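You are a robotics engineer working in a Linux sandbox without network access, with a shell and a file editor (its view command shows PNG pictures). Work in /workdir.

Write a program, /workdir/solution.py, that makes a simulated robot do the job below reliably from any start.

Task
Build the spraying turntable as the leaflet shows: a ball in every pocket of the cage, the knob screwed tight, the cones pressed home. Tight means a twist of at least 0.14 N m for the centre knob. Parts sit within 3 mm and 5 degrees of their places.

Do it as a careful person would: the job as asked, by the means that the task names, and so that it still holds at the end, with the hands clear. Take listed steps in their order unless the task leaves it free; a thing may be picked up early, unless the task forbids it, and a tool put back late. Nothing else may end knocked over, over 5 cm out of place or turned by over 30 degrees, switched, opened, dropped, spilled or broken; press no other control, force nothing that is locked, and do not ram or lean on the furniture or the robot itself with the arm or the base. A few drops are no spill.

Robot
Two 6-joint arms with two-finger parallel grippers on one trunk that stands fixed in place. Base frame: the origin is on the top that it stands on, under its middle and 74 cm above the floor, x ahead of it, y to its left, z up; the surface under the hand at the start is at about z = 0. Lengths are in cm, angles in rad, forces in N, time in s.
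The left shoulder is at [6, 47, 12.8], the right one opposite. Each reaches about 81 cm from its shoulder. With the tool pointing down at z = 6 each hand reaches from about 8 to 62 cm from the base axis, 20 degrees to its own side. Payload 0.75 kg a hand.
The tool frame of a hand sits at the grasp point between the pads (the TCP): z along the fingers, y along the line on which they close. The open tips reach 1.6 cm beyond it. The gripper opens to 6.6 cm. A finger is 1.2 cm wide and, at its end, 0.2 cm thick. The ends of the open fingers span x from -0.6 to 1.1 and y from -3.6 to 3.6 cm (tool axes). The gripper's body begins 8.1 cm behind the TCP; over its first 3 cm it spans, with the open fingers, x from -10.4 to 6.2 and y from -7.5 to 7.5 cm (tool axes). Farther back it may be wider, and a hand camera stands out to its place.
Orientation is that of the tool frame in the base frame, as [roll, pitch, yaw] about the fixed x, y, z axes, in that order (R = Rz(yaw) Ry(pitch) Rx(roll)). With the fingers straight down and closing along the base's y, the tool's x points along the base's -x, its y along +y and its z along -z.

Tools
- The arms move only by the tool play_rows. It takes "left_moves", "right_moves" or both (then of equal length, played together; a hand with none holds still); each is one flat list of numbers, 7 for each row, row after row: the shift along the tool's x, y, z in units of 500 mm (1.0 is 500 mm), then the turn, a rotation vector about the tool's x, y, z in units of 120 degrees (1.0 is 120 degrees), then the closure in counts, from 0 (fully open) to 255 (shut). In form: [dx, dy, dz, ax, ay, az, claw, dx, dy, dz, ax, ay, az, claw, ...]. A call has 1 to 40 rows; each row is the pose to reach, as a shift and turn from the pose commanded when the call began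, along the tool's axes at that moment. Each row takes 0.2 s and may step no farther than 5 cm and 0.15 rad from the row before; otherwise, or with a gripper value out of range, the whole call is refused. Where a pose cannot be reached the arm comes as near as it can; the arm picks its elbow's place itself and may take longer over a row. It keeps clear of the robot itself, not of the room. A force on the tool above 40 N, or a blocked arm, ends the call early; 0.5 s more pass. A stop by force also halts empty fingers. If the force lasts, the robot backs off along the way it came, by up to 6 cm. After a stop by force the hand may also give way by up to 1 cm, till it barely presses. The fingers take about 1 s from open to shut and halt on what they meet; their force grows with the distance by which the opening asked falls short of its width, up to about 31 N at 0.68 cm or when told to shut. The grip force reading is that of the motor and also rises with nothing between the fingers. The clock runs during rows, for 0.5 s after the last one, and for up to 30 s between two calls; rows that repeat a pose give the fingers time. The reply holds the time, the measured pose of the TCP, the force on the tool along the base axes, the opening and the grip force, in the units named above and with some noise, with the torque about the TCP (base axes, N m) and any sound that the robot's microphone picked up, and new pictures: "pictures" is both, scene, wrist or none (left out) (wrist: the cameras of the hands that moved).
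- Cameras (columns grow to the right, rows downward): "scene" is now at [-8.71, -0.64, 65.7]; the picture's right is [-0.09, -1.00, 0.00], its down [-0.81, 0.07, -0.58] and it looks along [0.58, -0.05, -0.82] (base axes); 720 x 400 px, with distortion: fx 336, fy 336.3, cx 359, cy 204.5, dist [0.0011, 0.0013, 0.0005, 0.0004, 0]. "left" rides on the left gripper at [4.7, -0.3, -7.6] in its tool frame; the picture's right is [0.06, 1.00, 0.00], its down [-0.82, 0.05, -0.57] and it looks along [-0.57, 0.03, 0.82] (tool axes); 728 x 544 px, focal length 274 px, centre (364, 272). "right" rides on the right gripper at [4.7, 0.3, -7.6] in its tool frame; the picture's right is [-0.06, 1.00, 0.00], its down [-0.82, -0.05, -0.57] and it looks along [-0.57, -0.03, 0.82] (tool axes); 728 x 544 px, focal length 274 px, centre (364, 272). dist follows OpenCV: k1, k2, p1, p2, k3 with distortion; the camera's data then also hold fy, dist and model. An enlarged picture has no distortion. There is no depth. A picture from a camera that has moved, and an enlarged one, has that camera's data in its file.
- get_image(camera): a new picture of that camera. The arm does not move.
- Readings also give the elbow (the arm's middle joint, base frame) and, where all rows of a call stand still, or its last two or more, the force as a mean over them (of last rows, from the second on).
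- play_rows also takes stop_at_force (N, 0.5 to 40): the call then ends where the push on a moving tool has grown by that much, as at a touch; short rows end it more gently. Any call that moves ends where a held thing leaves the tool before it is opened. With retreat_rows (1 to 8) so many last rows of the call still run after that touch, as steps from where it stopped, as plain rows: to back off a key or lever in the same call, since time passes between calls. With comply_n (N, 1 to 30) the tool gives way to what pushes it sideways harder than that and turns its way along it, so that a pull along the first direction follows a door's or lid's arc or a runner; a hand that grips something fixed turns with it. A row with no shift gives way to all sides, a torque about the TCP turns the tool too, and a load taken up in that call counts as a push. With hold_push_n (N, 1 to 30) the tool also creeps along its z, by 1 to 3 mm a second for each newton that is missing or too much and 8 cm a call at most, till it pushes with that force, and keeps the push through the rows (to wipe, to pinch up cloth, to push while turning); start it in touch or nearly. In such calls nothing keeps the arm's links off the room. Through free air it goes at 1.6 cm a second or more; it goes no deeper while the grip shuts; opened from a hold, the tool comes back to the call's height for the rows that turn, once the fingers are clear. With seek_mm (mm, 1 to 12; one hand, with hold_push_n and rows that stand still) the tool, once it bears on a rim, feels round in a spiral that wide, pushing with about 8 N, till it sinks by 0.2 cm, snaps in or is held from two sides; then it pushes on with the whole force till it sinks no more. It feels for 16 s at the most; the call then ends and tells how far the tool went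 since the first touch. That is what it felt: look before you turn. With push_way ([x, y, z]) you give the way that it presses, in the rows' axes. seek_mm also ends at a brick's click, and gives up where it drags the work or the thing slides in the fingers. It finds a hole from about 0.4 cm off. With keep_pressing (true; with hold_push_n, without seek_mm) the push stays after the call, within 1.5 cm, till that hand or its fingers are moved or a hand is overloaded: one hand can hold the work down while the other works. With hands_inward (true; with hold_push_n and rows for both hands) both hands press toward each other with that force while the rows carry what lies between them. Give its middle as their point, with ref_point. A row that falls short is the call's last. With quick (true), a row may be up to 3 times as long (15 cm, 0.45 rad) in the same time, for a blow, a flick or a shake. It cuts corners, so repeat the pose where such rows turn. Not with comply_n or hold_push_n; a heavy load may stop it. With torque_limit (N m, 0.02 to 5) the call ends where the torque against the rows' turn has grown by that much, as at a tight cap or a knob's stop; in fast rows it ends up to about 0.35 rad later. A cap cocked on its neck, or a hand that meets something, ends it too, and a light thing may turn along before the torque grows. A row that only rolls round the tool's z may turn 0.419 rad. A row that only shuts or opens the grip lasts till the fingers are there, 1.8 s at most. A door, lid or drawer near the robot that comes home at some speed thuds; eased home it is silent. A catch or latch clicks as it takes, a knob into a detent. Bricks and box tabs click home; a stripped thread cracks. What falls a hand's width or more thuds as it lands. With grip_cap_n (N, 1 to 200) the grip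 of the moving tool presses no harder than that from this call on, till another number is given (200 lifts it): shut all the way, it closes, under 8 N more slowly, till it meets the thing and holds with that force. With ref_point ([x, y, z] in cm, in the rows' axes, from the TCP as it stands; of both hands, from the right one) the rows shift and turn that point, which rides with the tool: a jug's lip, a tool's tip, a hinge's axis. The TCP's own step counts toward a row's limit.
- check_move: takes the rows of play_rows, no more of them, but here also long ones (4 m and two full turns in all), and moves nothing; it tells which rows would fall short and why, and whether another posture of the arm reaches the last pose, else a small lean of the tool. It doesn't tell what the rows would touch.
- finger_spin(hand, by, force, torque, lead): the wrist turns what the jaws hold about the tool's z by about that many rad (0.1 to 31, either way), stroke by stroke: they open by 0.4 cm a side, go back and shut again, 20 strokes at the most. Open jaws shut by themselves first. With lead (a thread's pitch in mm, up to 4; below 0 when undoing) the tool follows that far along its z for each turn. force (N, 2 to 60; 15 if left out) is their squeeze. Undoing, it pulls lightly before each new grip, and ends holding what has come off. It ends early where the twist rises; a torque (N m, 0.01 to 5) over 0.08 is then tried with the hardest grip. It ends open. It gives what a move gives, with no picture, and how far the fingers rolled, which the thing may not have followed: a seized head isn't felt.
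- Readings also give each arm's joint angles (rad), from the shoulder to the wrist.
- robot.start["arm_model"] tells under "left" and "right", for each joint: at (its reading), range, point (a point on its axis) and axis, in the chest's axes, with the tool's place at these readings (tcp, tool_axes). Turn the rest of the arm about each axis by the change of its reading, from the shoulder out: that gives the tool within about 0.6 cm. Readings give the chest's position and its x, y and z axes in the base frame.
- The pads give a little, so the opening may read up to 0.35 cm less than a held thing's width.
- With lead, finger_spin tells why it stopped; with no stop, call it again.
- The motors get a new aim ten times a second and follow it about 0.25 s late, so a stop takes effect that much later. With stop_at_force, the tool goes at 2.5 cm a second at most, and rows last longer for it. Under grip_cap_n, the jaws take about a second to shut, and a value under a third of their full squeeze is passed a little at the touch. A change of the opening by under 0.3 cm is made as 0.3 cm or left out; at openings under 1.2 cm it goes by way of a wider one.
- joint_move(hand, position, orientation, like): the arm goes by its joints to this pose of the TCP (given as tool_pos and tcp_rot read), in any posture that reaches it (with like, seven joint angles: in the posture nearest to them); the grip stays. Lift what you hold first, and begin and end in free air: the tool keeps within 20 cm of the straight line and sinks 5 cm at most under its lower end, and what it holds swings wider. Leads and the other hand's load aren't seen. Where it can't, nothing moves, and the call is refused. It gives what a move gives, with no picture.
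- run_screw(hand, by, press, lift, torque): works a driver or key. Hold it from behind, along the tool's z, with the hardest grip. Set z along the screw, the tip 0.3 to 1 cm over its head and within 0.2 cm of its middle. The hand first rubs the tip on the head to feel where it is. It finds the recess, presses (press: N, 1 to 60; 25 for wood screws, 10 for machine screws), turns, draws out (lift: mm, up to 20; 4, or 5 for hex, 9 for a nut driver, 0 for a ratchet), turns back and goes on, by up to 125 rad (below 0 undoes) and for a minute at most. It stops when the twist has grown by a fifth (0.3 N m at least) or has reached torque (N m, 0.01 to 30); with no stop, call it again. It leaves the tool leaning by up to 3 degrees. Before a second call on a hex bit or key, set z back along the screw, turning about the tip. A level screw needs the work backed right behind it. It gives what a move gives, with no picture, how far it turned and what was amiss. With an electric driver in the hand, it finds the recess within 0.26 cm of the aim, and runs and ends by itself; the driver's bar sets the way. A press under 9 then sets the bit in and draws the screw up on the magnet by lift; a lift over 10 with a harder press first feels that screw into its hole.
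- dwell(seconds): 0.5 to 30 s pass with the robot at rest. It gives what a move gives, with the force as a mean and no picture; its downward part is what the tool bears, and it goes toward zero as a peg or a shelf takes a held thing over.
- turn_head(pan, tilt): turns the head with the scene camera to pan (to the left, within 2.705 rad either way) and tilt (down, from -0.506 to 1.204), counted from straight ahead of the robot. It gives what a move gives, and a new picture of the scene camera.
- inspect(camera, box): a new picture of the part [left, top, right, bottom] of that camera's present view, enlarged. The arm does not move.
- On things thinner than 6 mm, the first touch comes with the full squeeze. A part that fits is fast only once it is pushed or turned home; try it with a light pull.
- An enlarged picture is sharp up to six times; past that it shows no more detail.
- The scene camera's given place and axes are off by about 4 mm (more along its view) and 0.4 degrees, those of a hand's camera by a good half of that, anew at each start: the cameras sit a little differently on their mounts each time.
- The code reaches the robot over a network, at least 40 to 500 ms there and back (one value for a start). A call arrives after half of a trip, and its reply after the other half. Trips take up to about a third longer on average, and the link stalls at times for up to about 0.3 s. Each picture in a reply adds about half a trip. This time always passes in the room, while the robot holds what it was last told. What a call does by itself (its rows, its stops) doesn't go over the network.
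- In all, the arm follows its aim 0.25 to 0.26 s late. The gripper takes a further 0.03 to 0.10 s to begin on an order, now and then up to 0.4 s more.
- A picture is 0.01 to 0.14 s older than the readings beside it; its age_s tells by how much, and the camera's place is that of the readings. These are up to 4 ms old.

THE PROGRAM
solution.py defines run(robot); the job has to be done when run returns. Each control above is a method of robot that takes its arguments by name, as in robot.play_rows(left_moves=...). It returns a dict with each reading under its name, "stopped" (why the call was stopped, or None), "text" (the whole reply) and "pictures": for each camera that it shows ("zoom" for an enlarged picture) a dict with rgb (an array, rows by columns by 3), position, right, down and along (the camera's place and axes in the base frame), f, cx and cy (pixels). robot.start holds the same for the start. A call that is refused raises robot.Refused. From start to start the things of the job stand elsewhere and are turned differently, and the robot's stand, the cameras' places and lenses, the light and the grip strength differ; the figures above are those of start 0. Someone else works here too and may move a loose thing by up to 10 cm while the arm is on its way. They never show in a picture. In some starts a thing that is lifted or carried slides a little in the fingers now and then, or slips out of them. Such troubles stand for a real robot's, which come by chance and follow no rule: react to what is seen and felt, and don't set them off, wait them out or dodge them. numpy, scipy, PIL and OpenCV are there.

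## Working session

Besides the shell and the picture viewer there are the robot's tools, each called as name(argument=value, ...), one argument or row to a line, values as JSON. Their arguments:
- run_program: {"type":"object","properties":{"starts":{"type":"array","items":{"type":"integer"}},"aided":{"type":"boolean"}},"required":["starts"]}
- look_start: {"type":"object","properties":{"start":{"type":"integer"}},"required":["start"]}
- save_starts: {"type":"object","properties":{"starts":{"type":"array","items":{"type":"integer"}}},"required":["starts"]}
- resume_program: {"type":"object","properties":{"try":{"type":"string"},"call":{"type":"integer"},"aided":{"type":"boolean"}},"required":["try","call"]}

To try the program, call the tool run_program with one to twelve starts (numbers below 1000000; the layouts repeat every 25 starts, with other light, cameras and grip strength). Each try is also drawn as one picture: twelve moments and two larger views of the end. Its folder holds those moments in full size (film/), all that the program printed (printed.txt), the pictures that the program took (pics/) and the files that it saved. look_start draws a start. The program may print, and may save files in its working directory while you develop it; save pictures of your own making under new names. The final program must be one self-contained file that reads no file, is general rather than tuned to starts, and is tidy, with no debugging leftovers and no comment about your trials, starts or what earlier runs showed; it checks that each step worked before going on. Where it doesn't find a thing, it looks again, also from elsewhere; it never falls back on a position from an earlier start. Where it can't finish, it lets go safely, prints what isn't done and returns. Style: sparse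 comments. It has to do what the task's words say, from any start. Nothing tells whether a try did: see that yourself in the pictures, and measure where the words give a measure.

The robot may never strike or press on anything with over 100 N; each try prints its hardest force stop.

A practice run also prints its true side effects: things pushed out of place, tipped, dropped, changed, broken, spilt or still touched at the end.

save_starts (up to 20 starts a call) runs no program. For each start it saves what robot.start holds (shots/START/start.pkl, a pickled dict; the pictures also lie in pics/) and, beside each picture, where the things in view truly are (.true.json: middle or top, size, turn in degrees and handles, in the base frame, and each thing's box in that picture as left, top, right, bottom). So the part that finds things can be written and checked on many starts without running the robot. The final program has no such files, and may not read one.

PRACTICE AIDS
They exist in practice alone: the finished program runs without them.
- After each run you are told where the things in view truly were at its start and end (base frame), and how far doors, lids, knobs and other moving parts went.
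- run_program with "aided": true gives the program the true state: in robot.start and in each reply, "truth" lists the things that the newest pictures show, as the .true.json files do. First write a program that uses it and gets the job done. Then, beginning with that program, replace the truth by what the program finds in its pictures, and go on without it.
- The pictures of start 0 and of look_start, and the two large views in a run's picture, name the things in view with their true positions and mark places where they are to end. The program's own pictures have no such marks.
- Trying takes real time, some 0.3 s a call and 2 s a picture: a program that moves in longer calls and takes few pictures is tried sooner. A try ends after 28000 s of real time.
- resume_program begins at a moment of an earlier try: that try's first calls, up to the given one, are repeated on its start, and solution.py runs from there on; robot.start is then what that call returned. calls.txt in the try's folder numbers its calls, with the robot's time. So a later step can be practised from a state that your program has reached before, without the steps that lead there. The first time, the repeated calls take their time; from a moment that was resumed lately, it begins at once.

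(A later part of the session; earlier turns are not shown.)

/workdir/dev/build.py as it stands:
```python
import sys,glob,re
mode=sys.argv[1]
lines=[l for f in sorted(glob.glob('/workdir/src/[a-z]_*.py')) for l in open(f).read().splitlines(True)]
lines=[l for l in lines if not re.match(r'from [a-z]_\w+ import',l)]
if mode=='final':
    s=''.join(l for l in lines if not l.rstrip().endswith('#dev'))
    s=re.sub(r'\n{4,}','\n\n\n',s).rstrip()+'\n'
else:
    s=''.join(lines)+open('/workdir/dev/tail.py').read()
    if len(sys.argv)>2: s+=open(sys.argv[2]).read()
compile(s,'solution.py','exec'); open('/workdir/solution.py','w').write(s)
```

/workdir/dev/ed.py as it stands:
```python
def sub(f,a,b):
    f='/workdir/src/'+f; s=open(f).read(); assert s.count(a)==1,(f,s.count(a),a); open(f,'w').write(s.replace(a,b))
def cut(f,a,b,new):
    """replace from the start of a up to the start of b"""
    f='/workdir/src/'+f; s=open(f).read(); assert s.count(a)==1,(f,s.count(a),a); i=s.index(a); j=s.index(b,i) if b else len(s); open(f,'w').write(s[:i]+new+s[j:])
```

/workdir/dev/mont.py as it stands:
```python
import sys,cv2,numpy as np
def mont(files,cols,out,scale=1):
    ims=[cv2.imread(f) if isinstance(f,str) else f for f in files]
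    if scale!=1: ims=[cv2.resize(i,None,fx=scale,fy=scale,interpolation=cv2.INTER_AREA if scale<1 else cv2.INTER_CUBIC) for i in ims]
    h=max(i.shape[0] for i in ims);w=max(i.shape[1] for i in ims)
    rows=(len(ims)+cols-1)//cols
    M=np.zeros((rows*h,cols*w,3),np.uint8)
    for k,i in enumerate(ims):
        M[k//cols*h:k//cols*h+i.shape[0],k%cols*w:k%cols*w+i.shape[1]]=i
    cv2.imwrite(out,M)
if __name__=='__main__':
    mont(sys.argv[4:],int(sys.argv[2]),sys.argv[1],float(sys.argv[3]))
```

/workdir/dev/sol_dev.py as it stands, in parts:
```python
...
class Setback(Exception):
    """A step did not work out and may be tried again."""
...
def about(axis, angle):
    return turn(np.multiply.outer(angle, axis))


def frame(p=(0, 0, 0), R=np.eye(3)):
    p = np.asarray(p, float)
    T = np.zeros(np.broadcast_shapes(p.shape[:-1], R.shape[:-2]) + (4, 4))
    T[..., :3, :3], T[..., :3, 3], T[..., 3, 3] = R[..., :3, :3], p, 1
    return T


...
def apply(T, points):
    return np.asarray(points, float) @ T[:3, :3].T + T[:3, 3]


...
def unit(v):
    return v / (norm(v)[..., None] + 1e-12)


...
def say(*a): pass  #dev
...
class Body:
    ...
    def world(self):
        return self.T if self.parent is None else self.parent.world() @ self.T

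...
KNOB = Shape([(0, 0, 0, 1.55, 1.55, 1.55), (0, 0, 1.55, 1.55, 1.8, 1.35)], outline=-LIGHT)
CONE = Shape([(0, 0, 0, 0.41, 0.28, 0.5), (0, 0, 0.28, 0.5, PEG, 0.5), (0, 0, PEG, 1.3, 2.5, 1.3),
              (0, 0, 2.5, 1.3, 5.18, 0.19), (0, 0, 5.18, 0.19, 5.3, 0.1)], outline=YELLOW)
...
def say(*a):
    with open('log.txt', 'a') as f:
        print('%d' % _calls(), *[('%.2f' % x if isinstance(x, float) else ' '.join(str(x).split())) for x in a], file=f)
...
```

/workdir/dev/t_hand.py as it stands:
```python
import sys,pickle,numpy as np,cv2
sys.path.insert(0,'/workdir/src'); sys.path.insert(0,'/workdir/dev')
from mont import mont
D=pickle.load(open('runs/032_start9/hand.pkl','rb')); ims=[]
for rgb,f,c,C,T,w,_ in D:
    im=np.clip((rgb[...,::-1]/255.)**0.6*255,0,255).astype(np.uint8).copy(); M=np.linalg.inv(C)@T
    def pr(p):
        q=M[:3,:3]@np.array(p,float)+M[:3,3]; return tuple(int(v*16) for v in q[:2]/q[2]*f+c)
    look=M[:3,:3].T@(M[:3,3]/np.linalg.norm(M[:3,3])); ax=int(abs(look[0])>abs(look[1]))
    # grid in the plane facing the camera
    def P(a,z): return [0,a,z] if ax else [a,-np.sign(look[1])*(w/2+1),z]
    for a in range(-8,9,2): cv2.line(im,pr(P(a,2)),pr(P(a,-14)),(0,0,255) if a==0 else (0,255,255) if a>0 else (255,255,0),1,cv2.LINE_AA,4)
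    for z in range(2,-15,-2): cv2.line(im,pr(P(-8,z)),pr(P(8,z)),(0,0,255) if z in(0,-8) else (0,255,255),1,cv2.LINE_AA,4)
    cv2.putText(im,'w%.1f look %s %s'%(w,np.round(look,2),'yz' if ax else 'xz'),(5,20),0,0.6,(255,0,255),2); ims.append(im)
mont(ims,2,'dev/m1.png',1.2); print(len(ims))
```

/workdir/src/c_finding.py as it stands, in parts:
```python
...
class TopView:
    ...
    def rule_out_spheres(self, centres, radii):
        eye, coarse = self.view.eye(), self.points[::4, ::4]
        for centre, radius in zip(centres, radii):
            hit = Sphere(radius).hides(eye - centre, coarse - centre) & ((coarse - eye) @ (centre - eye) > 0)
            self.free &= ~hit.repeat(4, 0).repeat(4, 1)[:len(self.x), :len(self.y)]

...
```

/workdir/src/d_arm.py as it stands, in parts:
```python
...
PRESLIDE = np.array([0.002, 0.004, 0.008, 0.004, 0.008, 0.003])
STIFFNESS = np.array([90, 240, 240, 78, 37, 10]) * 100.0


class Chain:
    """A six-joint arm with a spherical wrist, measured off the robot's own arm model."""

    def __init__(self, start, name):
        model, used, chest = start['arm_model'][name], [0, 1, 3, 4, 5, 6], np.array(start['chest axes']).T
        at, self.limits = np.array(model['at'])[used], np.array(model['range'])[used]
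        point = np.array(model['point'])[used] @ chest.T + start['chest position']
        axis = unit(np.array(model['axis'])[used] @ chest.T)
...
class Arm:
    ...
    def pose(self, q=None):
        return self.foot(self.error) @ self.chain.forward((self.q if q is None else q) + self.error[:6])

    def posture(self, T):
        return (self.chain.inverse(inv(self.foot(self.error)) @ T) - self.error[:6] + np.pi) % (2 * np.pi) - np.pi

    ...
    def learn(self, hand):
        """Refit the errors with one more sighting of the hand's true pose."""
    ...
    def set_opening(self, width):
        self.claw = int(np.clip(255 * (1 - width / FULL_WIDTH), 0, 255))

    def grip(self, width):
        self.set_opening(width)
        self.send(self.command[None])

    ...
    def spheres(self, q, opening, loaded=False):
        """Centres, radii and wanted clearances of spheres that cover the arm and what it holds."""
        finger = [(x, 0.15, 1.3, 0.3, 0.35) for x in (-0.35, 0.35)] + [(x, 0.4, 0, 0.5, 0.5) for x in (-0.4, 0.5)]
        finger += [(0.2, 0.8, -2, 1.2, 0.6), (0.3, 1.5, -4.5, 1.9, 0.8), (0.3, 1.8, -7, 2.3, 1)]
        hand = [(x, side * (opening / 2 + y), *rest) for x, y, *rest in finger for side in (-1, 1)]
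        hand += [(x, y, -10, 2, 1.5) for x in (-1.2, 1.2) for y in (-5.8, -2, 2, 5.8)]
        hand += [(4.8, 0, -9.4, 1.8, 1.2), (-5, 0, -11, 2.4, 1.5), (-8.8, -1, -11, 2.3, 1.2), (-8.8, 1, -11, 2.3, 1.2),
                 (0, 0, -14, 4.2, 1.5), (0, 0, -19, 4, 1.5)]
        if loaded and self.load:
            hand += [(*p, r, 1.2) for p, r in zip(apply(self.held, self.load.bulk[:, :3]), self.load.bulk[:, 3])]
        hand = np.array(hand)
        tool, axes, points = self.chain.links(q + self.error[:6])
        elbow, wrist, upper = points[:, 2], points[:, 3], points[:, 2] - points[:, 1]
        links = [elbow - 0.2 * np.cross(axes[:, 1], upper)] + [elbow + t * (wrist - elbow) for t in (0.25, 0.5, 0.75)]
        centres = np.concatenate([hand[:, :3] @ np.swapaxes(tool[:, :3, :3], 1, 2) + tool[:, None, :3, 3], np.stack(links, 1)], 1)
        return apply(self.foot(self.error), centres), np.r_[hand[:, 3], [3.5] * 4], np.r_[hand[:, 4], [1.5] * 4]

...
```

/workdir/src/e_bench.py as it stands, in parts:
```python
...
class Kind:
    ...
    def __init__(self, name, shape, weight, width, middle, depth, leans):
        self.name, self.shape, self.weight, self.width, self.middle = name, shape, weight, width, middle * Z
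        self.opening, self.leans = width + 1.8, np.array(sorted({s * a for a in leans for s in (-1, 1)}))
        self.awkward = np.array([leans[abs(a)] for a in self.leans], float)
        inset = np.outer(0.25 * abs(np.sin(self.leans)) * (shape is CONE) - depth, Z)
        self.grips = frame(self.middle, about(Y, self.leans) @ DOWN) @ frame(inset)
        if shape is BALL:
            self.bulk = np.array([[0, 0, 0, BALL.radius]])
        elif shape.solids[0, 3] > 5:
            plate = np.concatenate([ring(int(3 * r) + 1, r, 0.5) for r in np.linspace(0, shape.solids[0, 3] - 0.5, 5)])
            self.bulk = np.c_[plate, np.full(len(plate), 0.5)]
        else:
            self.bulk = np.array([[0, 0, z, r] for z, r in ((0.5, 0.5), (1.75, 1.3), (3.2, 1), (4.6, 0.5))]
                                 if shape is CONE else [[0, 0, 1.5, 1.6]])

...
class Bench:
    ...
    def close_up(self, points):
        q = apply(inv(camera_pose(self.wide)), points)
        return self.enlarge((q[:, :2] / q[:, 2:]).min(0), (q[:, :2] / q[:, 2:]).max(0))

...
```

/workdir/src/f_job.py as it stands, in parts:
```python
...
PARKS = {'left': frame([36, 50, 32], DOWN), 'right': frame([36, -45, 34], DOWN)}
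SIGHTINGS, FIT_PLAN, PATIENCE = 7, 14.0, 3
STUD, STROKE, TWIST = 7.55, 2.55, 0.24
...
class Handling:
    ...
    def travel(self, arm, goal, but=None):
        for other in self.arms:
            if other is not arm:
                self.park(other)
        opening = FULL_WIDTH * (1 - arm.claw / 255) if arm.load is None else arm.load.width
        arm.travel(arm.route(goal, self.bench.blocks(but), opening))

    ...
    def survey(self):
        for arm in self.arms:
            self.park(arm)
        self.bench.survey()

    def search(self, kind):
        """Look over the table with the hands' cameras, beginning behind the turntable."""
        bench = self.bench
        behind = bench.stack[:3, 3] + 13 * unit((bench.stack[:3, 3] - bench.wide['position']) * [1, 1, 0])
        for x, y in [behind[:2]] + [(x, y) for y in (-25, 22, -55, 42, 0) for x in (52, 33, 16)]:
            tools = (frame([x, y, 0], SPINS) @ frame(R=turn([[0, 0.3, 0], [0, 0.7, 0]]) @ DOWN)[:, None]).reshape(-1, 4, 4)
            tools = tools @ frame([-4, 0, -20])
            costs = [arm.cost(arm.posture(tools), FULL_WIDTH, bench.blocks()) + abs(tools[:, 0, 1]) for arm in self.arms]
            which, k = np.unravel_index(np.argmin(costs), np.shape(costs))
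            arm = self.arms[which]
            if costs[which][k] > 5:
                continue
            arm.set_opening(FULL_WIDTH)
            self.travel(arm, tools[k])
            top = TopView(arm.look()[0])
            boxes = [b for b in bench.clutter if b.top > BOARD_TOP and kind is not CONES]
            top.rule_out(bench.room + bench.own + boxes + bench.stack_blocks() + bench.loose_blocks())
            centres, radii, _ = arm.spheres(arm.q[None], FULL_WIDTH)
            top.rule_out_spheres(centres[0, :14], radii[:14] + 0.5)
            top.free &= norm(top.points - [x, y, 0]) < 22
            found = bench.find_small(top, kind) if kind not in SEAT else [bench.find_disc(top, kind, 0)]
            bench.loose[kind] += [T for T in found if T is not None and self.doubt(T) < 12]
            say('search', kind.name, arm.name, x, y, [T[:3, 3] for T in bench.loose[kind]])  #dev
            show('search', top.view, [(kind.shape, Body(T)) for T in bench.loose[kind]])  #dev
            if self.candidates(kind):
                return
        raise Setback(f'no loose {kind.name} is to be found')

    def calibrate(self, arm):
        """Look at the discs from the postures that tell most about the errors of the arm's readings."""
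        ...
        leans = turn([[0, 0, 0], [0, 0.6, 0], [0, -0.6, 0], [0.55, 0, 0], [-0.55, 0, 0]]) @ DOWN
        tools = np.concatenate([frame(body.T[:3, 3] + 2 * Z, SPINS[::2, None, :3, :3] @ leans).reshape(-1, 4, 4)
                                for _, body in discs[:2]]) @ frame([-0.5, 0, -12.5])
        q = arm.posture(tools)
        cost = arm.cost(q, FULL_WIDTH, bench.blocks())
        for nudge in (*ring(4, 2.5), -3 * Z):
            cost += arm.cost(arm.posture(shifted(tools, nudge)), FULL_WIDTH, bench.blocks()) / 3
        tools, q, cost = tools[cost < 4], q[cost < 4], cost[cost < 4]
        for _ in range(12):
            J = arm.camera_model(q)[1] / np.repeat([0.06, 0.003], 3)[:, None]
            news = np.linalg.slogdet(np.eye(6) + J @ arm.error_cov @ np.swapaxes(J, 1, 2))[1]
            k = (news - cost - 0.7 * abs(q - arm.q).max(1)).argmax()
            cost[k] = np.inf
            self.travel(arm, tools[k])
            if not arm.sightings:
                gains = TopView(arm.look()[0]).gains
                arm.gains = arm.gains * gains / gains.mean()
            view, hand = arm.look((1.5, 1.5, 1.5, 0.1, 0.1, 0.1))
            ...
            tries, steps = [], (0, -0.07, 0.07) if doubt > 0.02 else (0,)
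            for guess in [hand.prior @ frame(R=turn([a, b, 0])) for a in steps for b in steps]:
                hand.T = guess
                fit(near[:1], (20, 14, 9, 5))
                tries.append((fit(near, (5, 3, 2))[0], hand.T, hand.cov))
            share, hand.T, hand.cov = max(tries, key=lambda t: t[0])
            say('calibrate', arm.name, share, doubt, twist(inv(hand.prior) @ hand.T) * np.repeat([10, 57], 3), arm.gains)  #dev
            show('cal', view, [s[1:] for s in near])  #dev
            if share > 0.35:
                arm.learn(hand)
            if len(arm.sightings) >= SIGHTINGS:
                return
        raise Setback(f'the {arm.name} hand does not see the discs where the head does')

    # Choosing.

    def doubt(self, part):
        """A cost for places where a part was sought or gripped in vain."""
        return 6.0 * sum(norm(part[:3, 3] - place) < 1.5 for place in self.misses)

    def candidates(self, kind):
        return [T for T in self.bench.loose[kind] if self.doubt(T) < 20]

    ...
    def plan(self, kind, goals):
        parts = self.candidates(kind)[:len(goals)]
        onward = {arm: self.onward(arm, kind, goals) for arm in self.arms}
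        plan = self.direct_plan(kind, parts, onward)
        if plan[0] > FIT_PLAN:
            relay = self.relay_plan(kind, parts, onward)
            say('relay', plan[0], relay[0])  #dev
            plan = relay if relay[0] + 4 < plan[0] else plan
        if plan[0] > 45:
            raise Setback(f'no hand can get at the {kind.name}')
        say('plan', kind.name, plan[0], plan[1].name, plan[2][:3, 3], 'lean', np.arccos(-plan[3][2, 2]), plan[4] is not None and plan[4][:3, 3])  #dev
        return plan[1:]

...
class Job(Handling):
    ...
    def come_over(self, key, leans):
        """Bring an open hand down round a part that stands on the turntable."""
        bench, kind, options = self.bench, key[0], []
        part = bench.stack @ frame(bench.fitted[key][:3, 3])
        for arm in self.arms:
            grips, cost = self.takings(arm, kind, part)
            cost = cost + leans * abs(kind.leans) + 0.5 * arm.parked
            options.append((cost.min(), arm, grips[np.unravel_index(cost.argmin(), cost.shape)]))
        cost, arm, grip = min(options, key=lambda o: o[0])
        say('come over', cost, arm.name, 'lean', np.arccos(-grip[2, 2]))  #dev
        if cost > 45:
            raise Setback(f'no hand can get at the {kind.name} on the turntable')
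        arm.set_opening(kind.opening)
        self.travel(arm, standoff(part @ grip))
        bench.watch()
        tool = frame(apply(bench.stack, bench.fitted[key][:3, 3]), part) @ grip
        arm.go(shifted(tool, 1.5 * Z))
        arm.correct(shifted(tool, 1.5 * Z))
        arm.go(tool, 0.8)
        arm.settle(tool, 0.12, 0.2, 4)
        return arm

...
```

View /workdir/dev/m1.png

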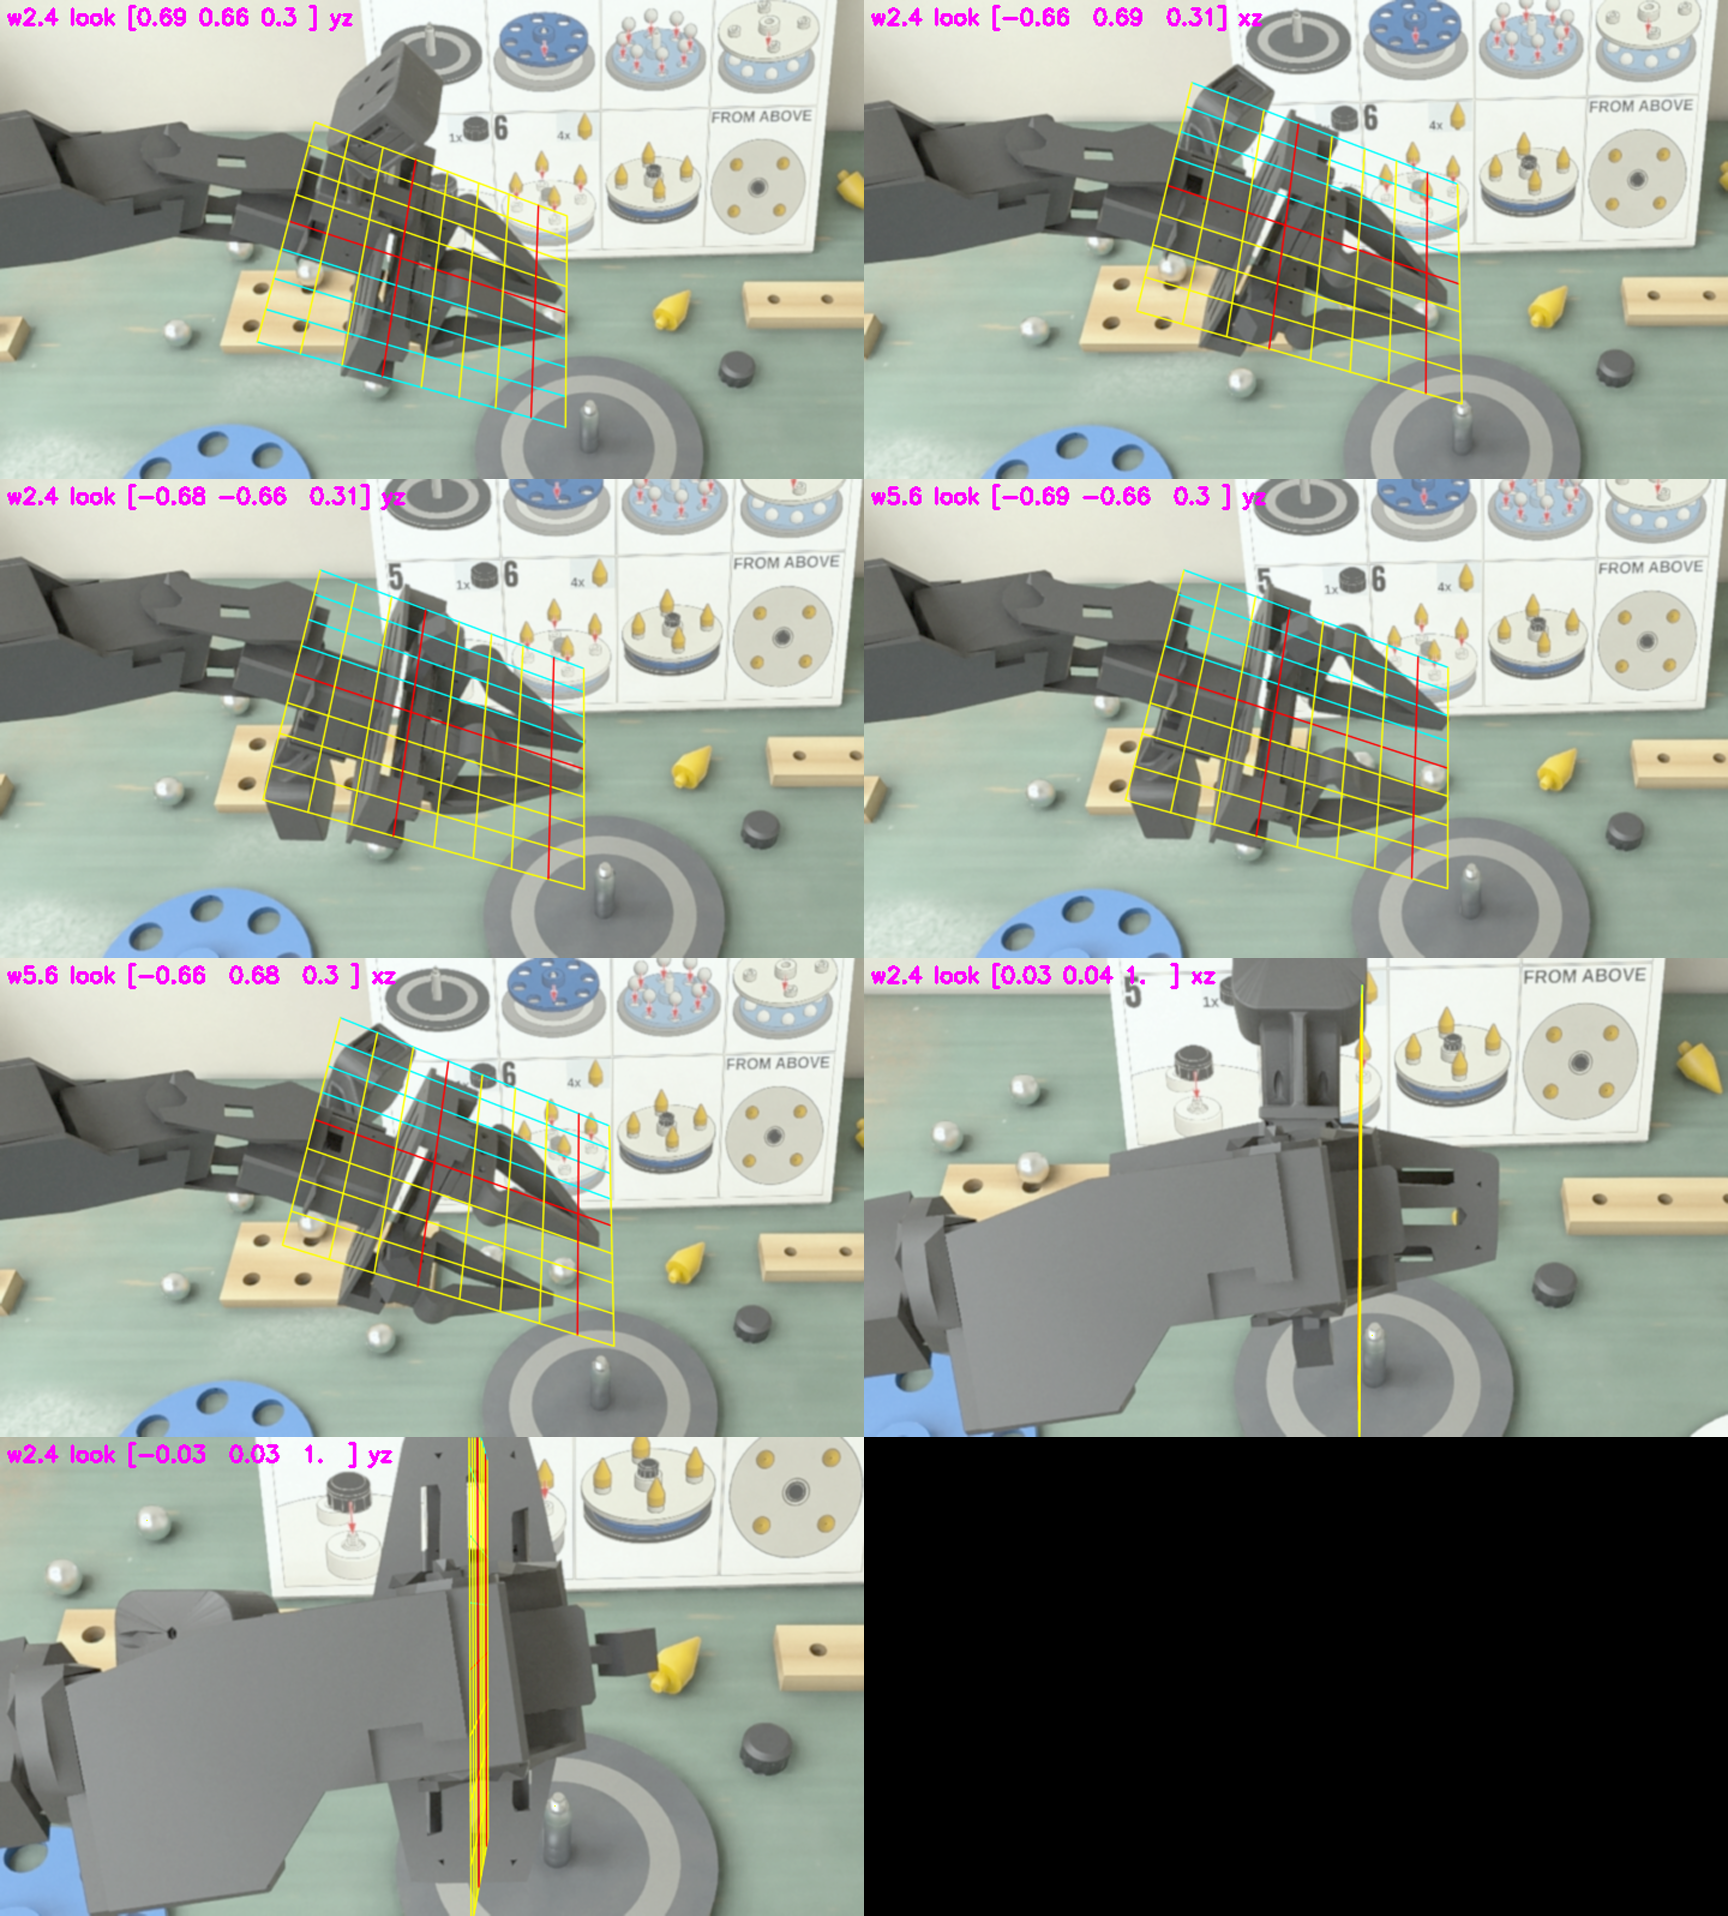

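```bash
cd /workdir && cat > dev/x1.py <<'E'
def _trial(robot):
    job=Job(robot); job.survey(); b=job.bench; arm=job.arms[0]; job.calibrate(arm)
    out=[]; p=np.array([26,-6,24.]); d=unit(p+[0,5,0]-b.wide['position']); z=unit(np.array([0.1,-1,0])-d*(np.array([0.1,-1,0])@d))
    R0=np.array([d,np.cross(z,d),z]).T
    for opening,a in [(2.4,0),(2.4,1.571),(2.4,3.14),(5.6,3.14),(2.4,-1.571),(5.6,0)]:
        arm.set_opening(opening); T=frame(p,R0@about(Z,a))
        if np.isnan(arm.posture(T)).any() or abs(arm.posture(T)[5])>3: say('skip',arm.posture(T)); continue
        job.travel(arm,T)
        v=b.close_up(apply(arm.pose(),np.array([[x,y,z] for x in (-9,7) for y in (-7,7) for z in (2,-15)])))
        out.append((v.rgb.astype(np.uint8),v.f,v.c,v.body.world(),arm.pose(),float(arm.width),0))
    _pickle.dump(out,open('hand.pkl','wb'))
E
python3 dev/build.py dev dev/x1.py
```

```text
(no output)
```

run_program(
  starts=[9],
)

```text
start 9: the program ran to its end; ended at 73 s after 38 calls; force stops 0; side effects: none; picture: runs/033_start9/film.png
truly, at the start (base frame, cm): ball cage middle [26.2, 29.6, 1.2], turned -81.0 degrees; turntable platter middle [20.3, -28.3, 1.4], turned -177.0 degrees; steel ball middle [38.6, 17.6, 1.3], turned 179.0 degrees; steel ball middle [50.6, 25.1, 2.5], turned -53.0 degrees; steel ball middle [60.5, 27.7, 1.3], turned 155.0 degrees; steel ball middle [47.5, 8.6, 1.3], turned -115.0 degrees; steel ball middle [46.1, 2.1, 1.3], turned -126.0 degrees; steel ball middle [16.3, 10.2, 1.3], turned -165.0 degrees; steel ball middle [44.4, 36.5, 1.3], turned 144.0 degrees; steel ball middle [55.2, 33.0, 1.3], turned -117.0 degrees; centre knob middle [40.4, -14.4, 0.9], turned 107.0 degrees; paint cone middle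 [39.5, -29.9, 1.3], turned -118.0 degrees; paint cone middle [47.2, -9.2, 1.3], turned -36.0 degrees; paint cone middle [61.9, -37.2, 1.3], turned 110.0 degrees; paint cone middle [63.0, -29.1, 1.1], turned -140.0 degrees; turntable base middle [32.0, -1.0, 3.8], turned -90.0 degrees
truly, at the end (base frame, cm): ball cage middle [26.2, 29.6, 1.2], turned -81.0 degrees; turntable platter middle [20.3, -28.3, 1.4], turned -177.0 degrees; steel ball middle [38.6, 17.6, 1.3], turned 179.0 degrees; steel ball middle [50.6, 25.1, 2.5], turned -53.0 degrees; steel ball middle [60.5, 27.7, 1.3], turned 155.0 degrees; steel ball middle [47.5, 8.6, 1.3], turned -115.0 degrees; steel ball middle [46.1, 2.1, 1.3], turned -126.0 degrees; steel ball middle [16.3, 10.2, 1.3], turned -165.0 degrees; steel ball middle [55.2, 33.0, 1.3], turned -117.0 degrees; centre knob middle [40.4, -14.4, 0.9], turned 107.0 degrees; paint cone middle [39.5, -29.9, 1.3], turned -118.0 degrees; paint cone middle [47.2, -9.2, 1.3], turned -36.0 degrees; paint cone middle [61.9, -37.2, 1.3], turned 110.0 degrees; paint cone middle [63.0, -29.1, 1.1], turned -140.0 degrees; turntable base middle [32.0, -1.0, 3.8], turned -90.0 degrees; cone block middle [48.0, -26.0, 0.8], turned -90.0 degrees
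```

```bash
cd /workdir && sed -i 's/032_start9/033_start9/' dev/t_hand.py && python3 dev/t_hand.py; tail -3 runs/033_start9/log.txt | cut -c1-200
```

```text
6
36 route left [26. -6. 24.] 8.03 [1.02 0.27 1.92 2.49 0.85 2.96]
37 arrive left [ 1.07 2.27 3.38 0.11 -1.82 6.66] [0.64 1. 1. 1. 1. 1. ] [ 0. 17.13 11.97 30.91 11.69 -0. ] None [ 0. -1.12 -0.84 0.15 0.34 0. ]
38 end real 46.81
```

View /workdir/dev/m1.png

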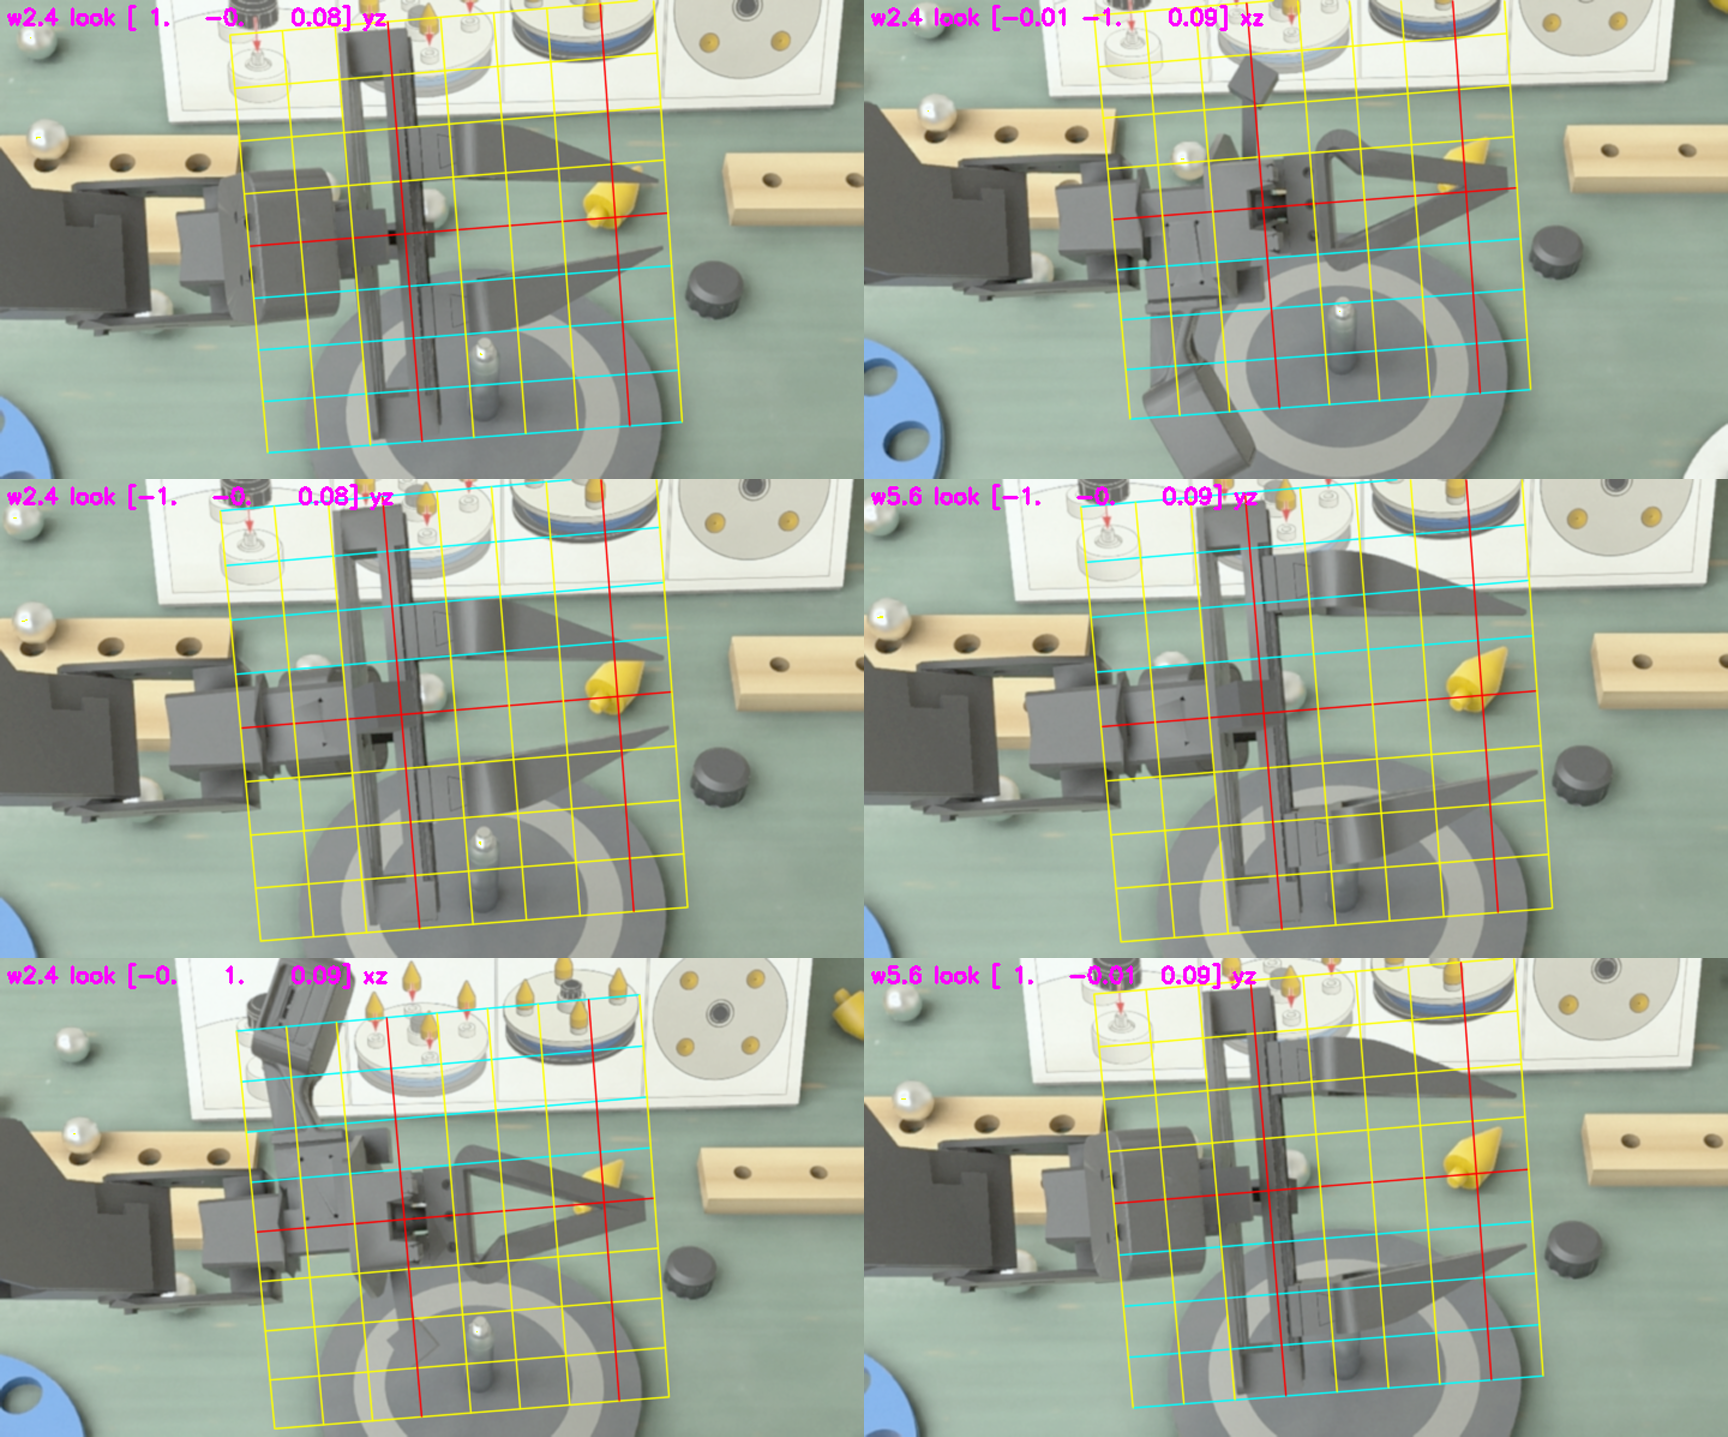

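```bash
cd /workdir && cat > /tmp/e3.py <<'E'
import sys; sys.path.insert(0,'/workdir/dev')
from ed import sub,cut
A,B,C,F='d_arm.py','e_bench.py','c_finding.py','f_job.py'
sub(A,"""STIFFNESS = np.array([90, 240, 240, 78, 37, 10]) * 100.0
""","""STIFFNESS = np.array([90, 240, 240, 78, 37, 10]) * 100.0

# Spheres that cover a hand: x, y, z, radius and wanted clearance. A finger's y counts from its pad.
FINGER = [(x, *rest) for xs, *rest in [((0.05, 0.6), 0.15, 1.3, 0.3, 0.35), ((-0.15, 0.75), 0.5, 0, 0.5, 0.5),
                                       ((-0.6, 1), 1.1, -2, 0.85, 0.7), ((-1.6, 0, 1.7), 1.8, -4.4, 1.35, 0.8),
                                       ((-0.9, 0.9), 1.9, -6.5, 1.3, 0.9)] for x in xs]
PALM = [(x, side * y, -8.8, 1.7, 1.2) for w, y in ((0.6, 6.5), (1.1, 4), (1.6, 1.3)) for x in (-w, w) for side in (-1, 1)]
PALM += [(4.8, 0, -8.3, 1.3, 1.2), (-5, 0, -11, 2.4, 1.5), (-8.8, -1, -11, 2.4, 1.2), (-8.8, 1, -11, 2.4, 1.2),
         (0, 0, -13, 3.8, 1.5), (0, 0, -19, 4, 1.5)]
""")
cut(A,"        finger = [(x, 0.15","        if loaded and self.load","""        hand = [(x, side * (opening / 2 + y), *rest) for x, y, *rest in FINGER for side in (-1, 1)] + PALM
""")
sub(F,"""            top.rule_out_spheres(centres[0, :14], radii[:14] + 0.5)
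""","""            top.rule_out_spheres(centres[0, :2 * len(FINGER)], radii[:2 * len(FINGER)] + 0.5)
""")
sub(B,"""np.outer(0.25 * abs(np.sin(self.leans)) * (shape is CONE) - depth, Z)
""","""np.outer(0.25 * abs(np.sin(self.leans)) * (shape is CONE) - depth, Z) - 0.25 * X * (shape is not KNOB)
""")
sub(F,"SIGHTINGS, FIT_PLAN, PATIENCE = 7, 14.0, 3","SIGHTINGS, FIT_PLAN, PATIENCE = 7, 9.0, 4")
sub(F,"        for _ in range(12):\n            J = arm","        while len(arm.sightings) < SIGHTINGS:\n            J = arm")
cut(F,"            if share > 0.35:\n                arm.learn","    # Choosing.","""            if share < 0.35:
                raise Setback(f'the {arm.name} hand does not see a disc where the head did')
            arm.learn(hand)

""")
sub(F,"np.arccos(-plan[3][2, 2])","np.arccos(np.clip(-plan[3][2, 2], -1, 1))")
sub(F,"np.arccos(-grip[2, 2])","np.arccos(np.clip(-grip[2, 2], -1, 1))")
E
python3 /tmp/e3.py && python3 dev/build.py dev
```

```text
(no output)
```

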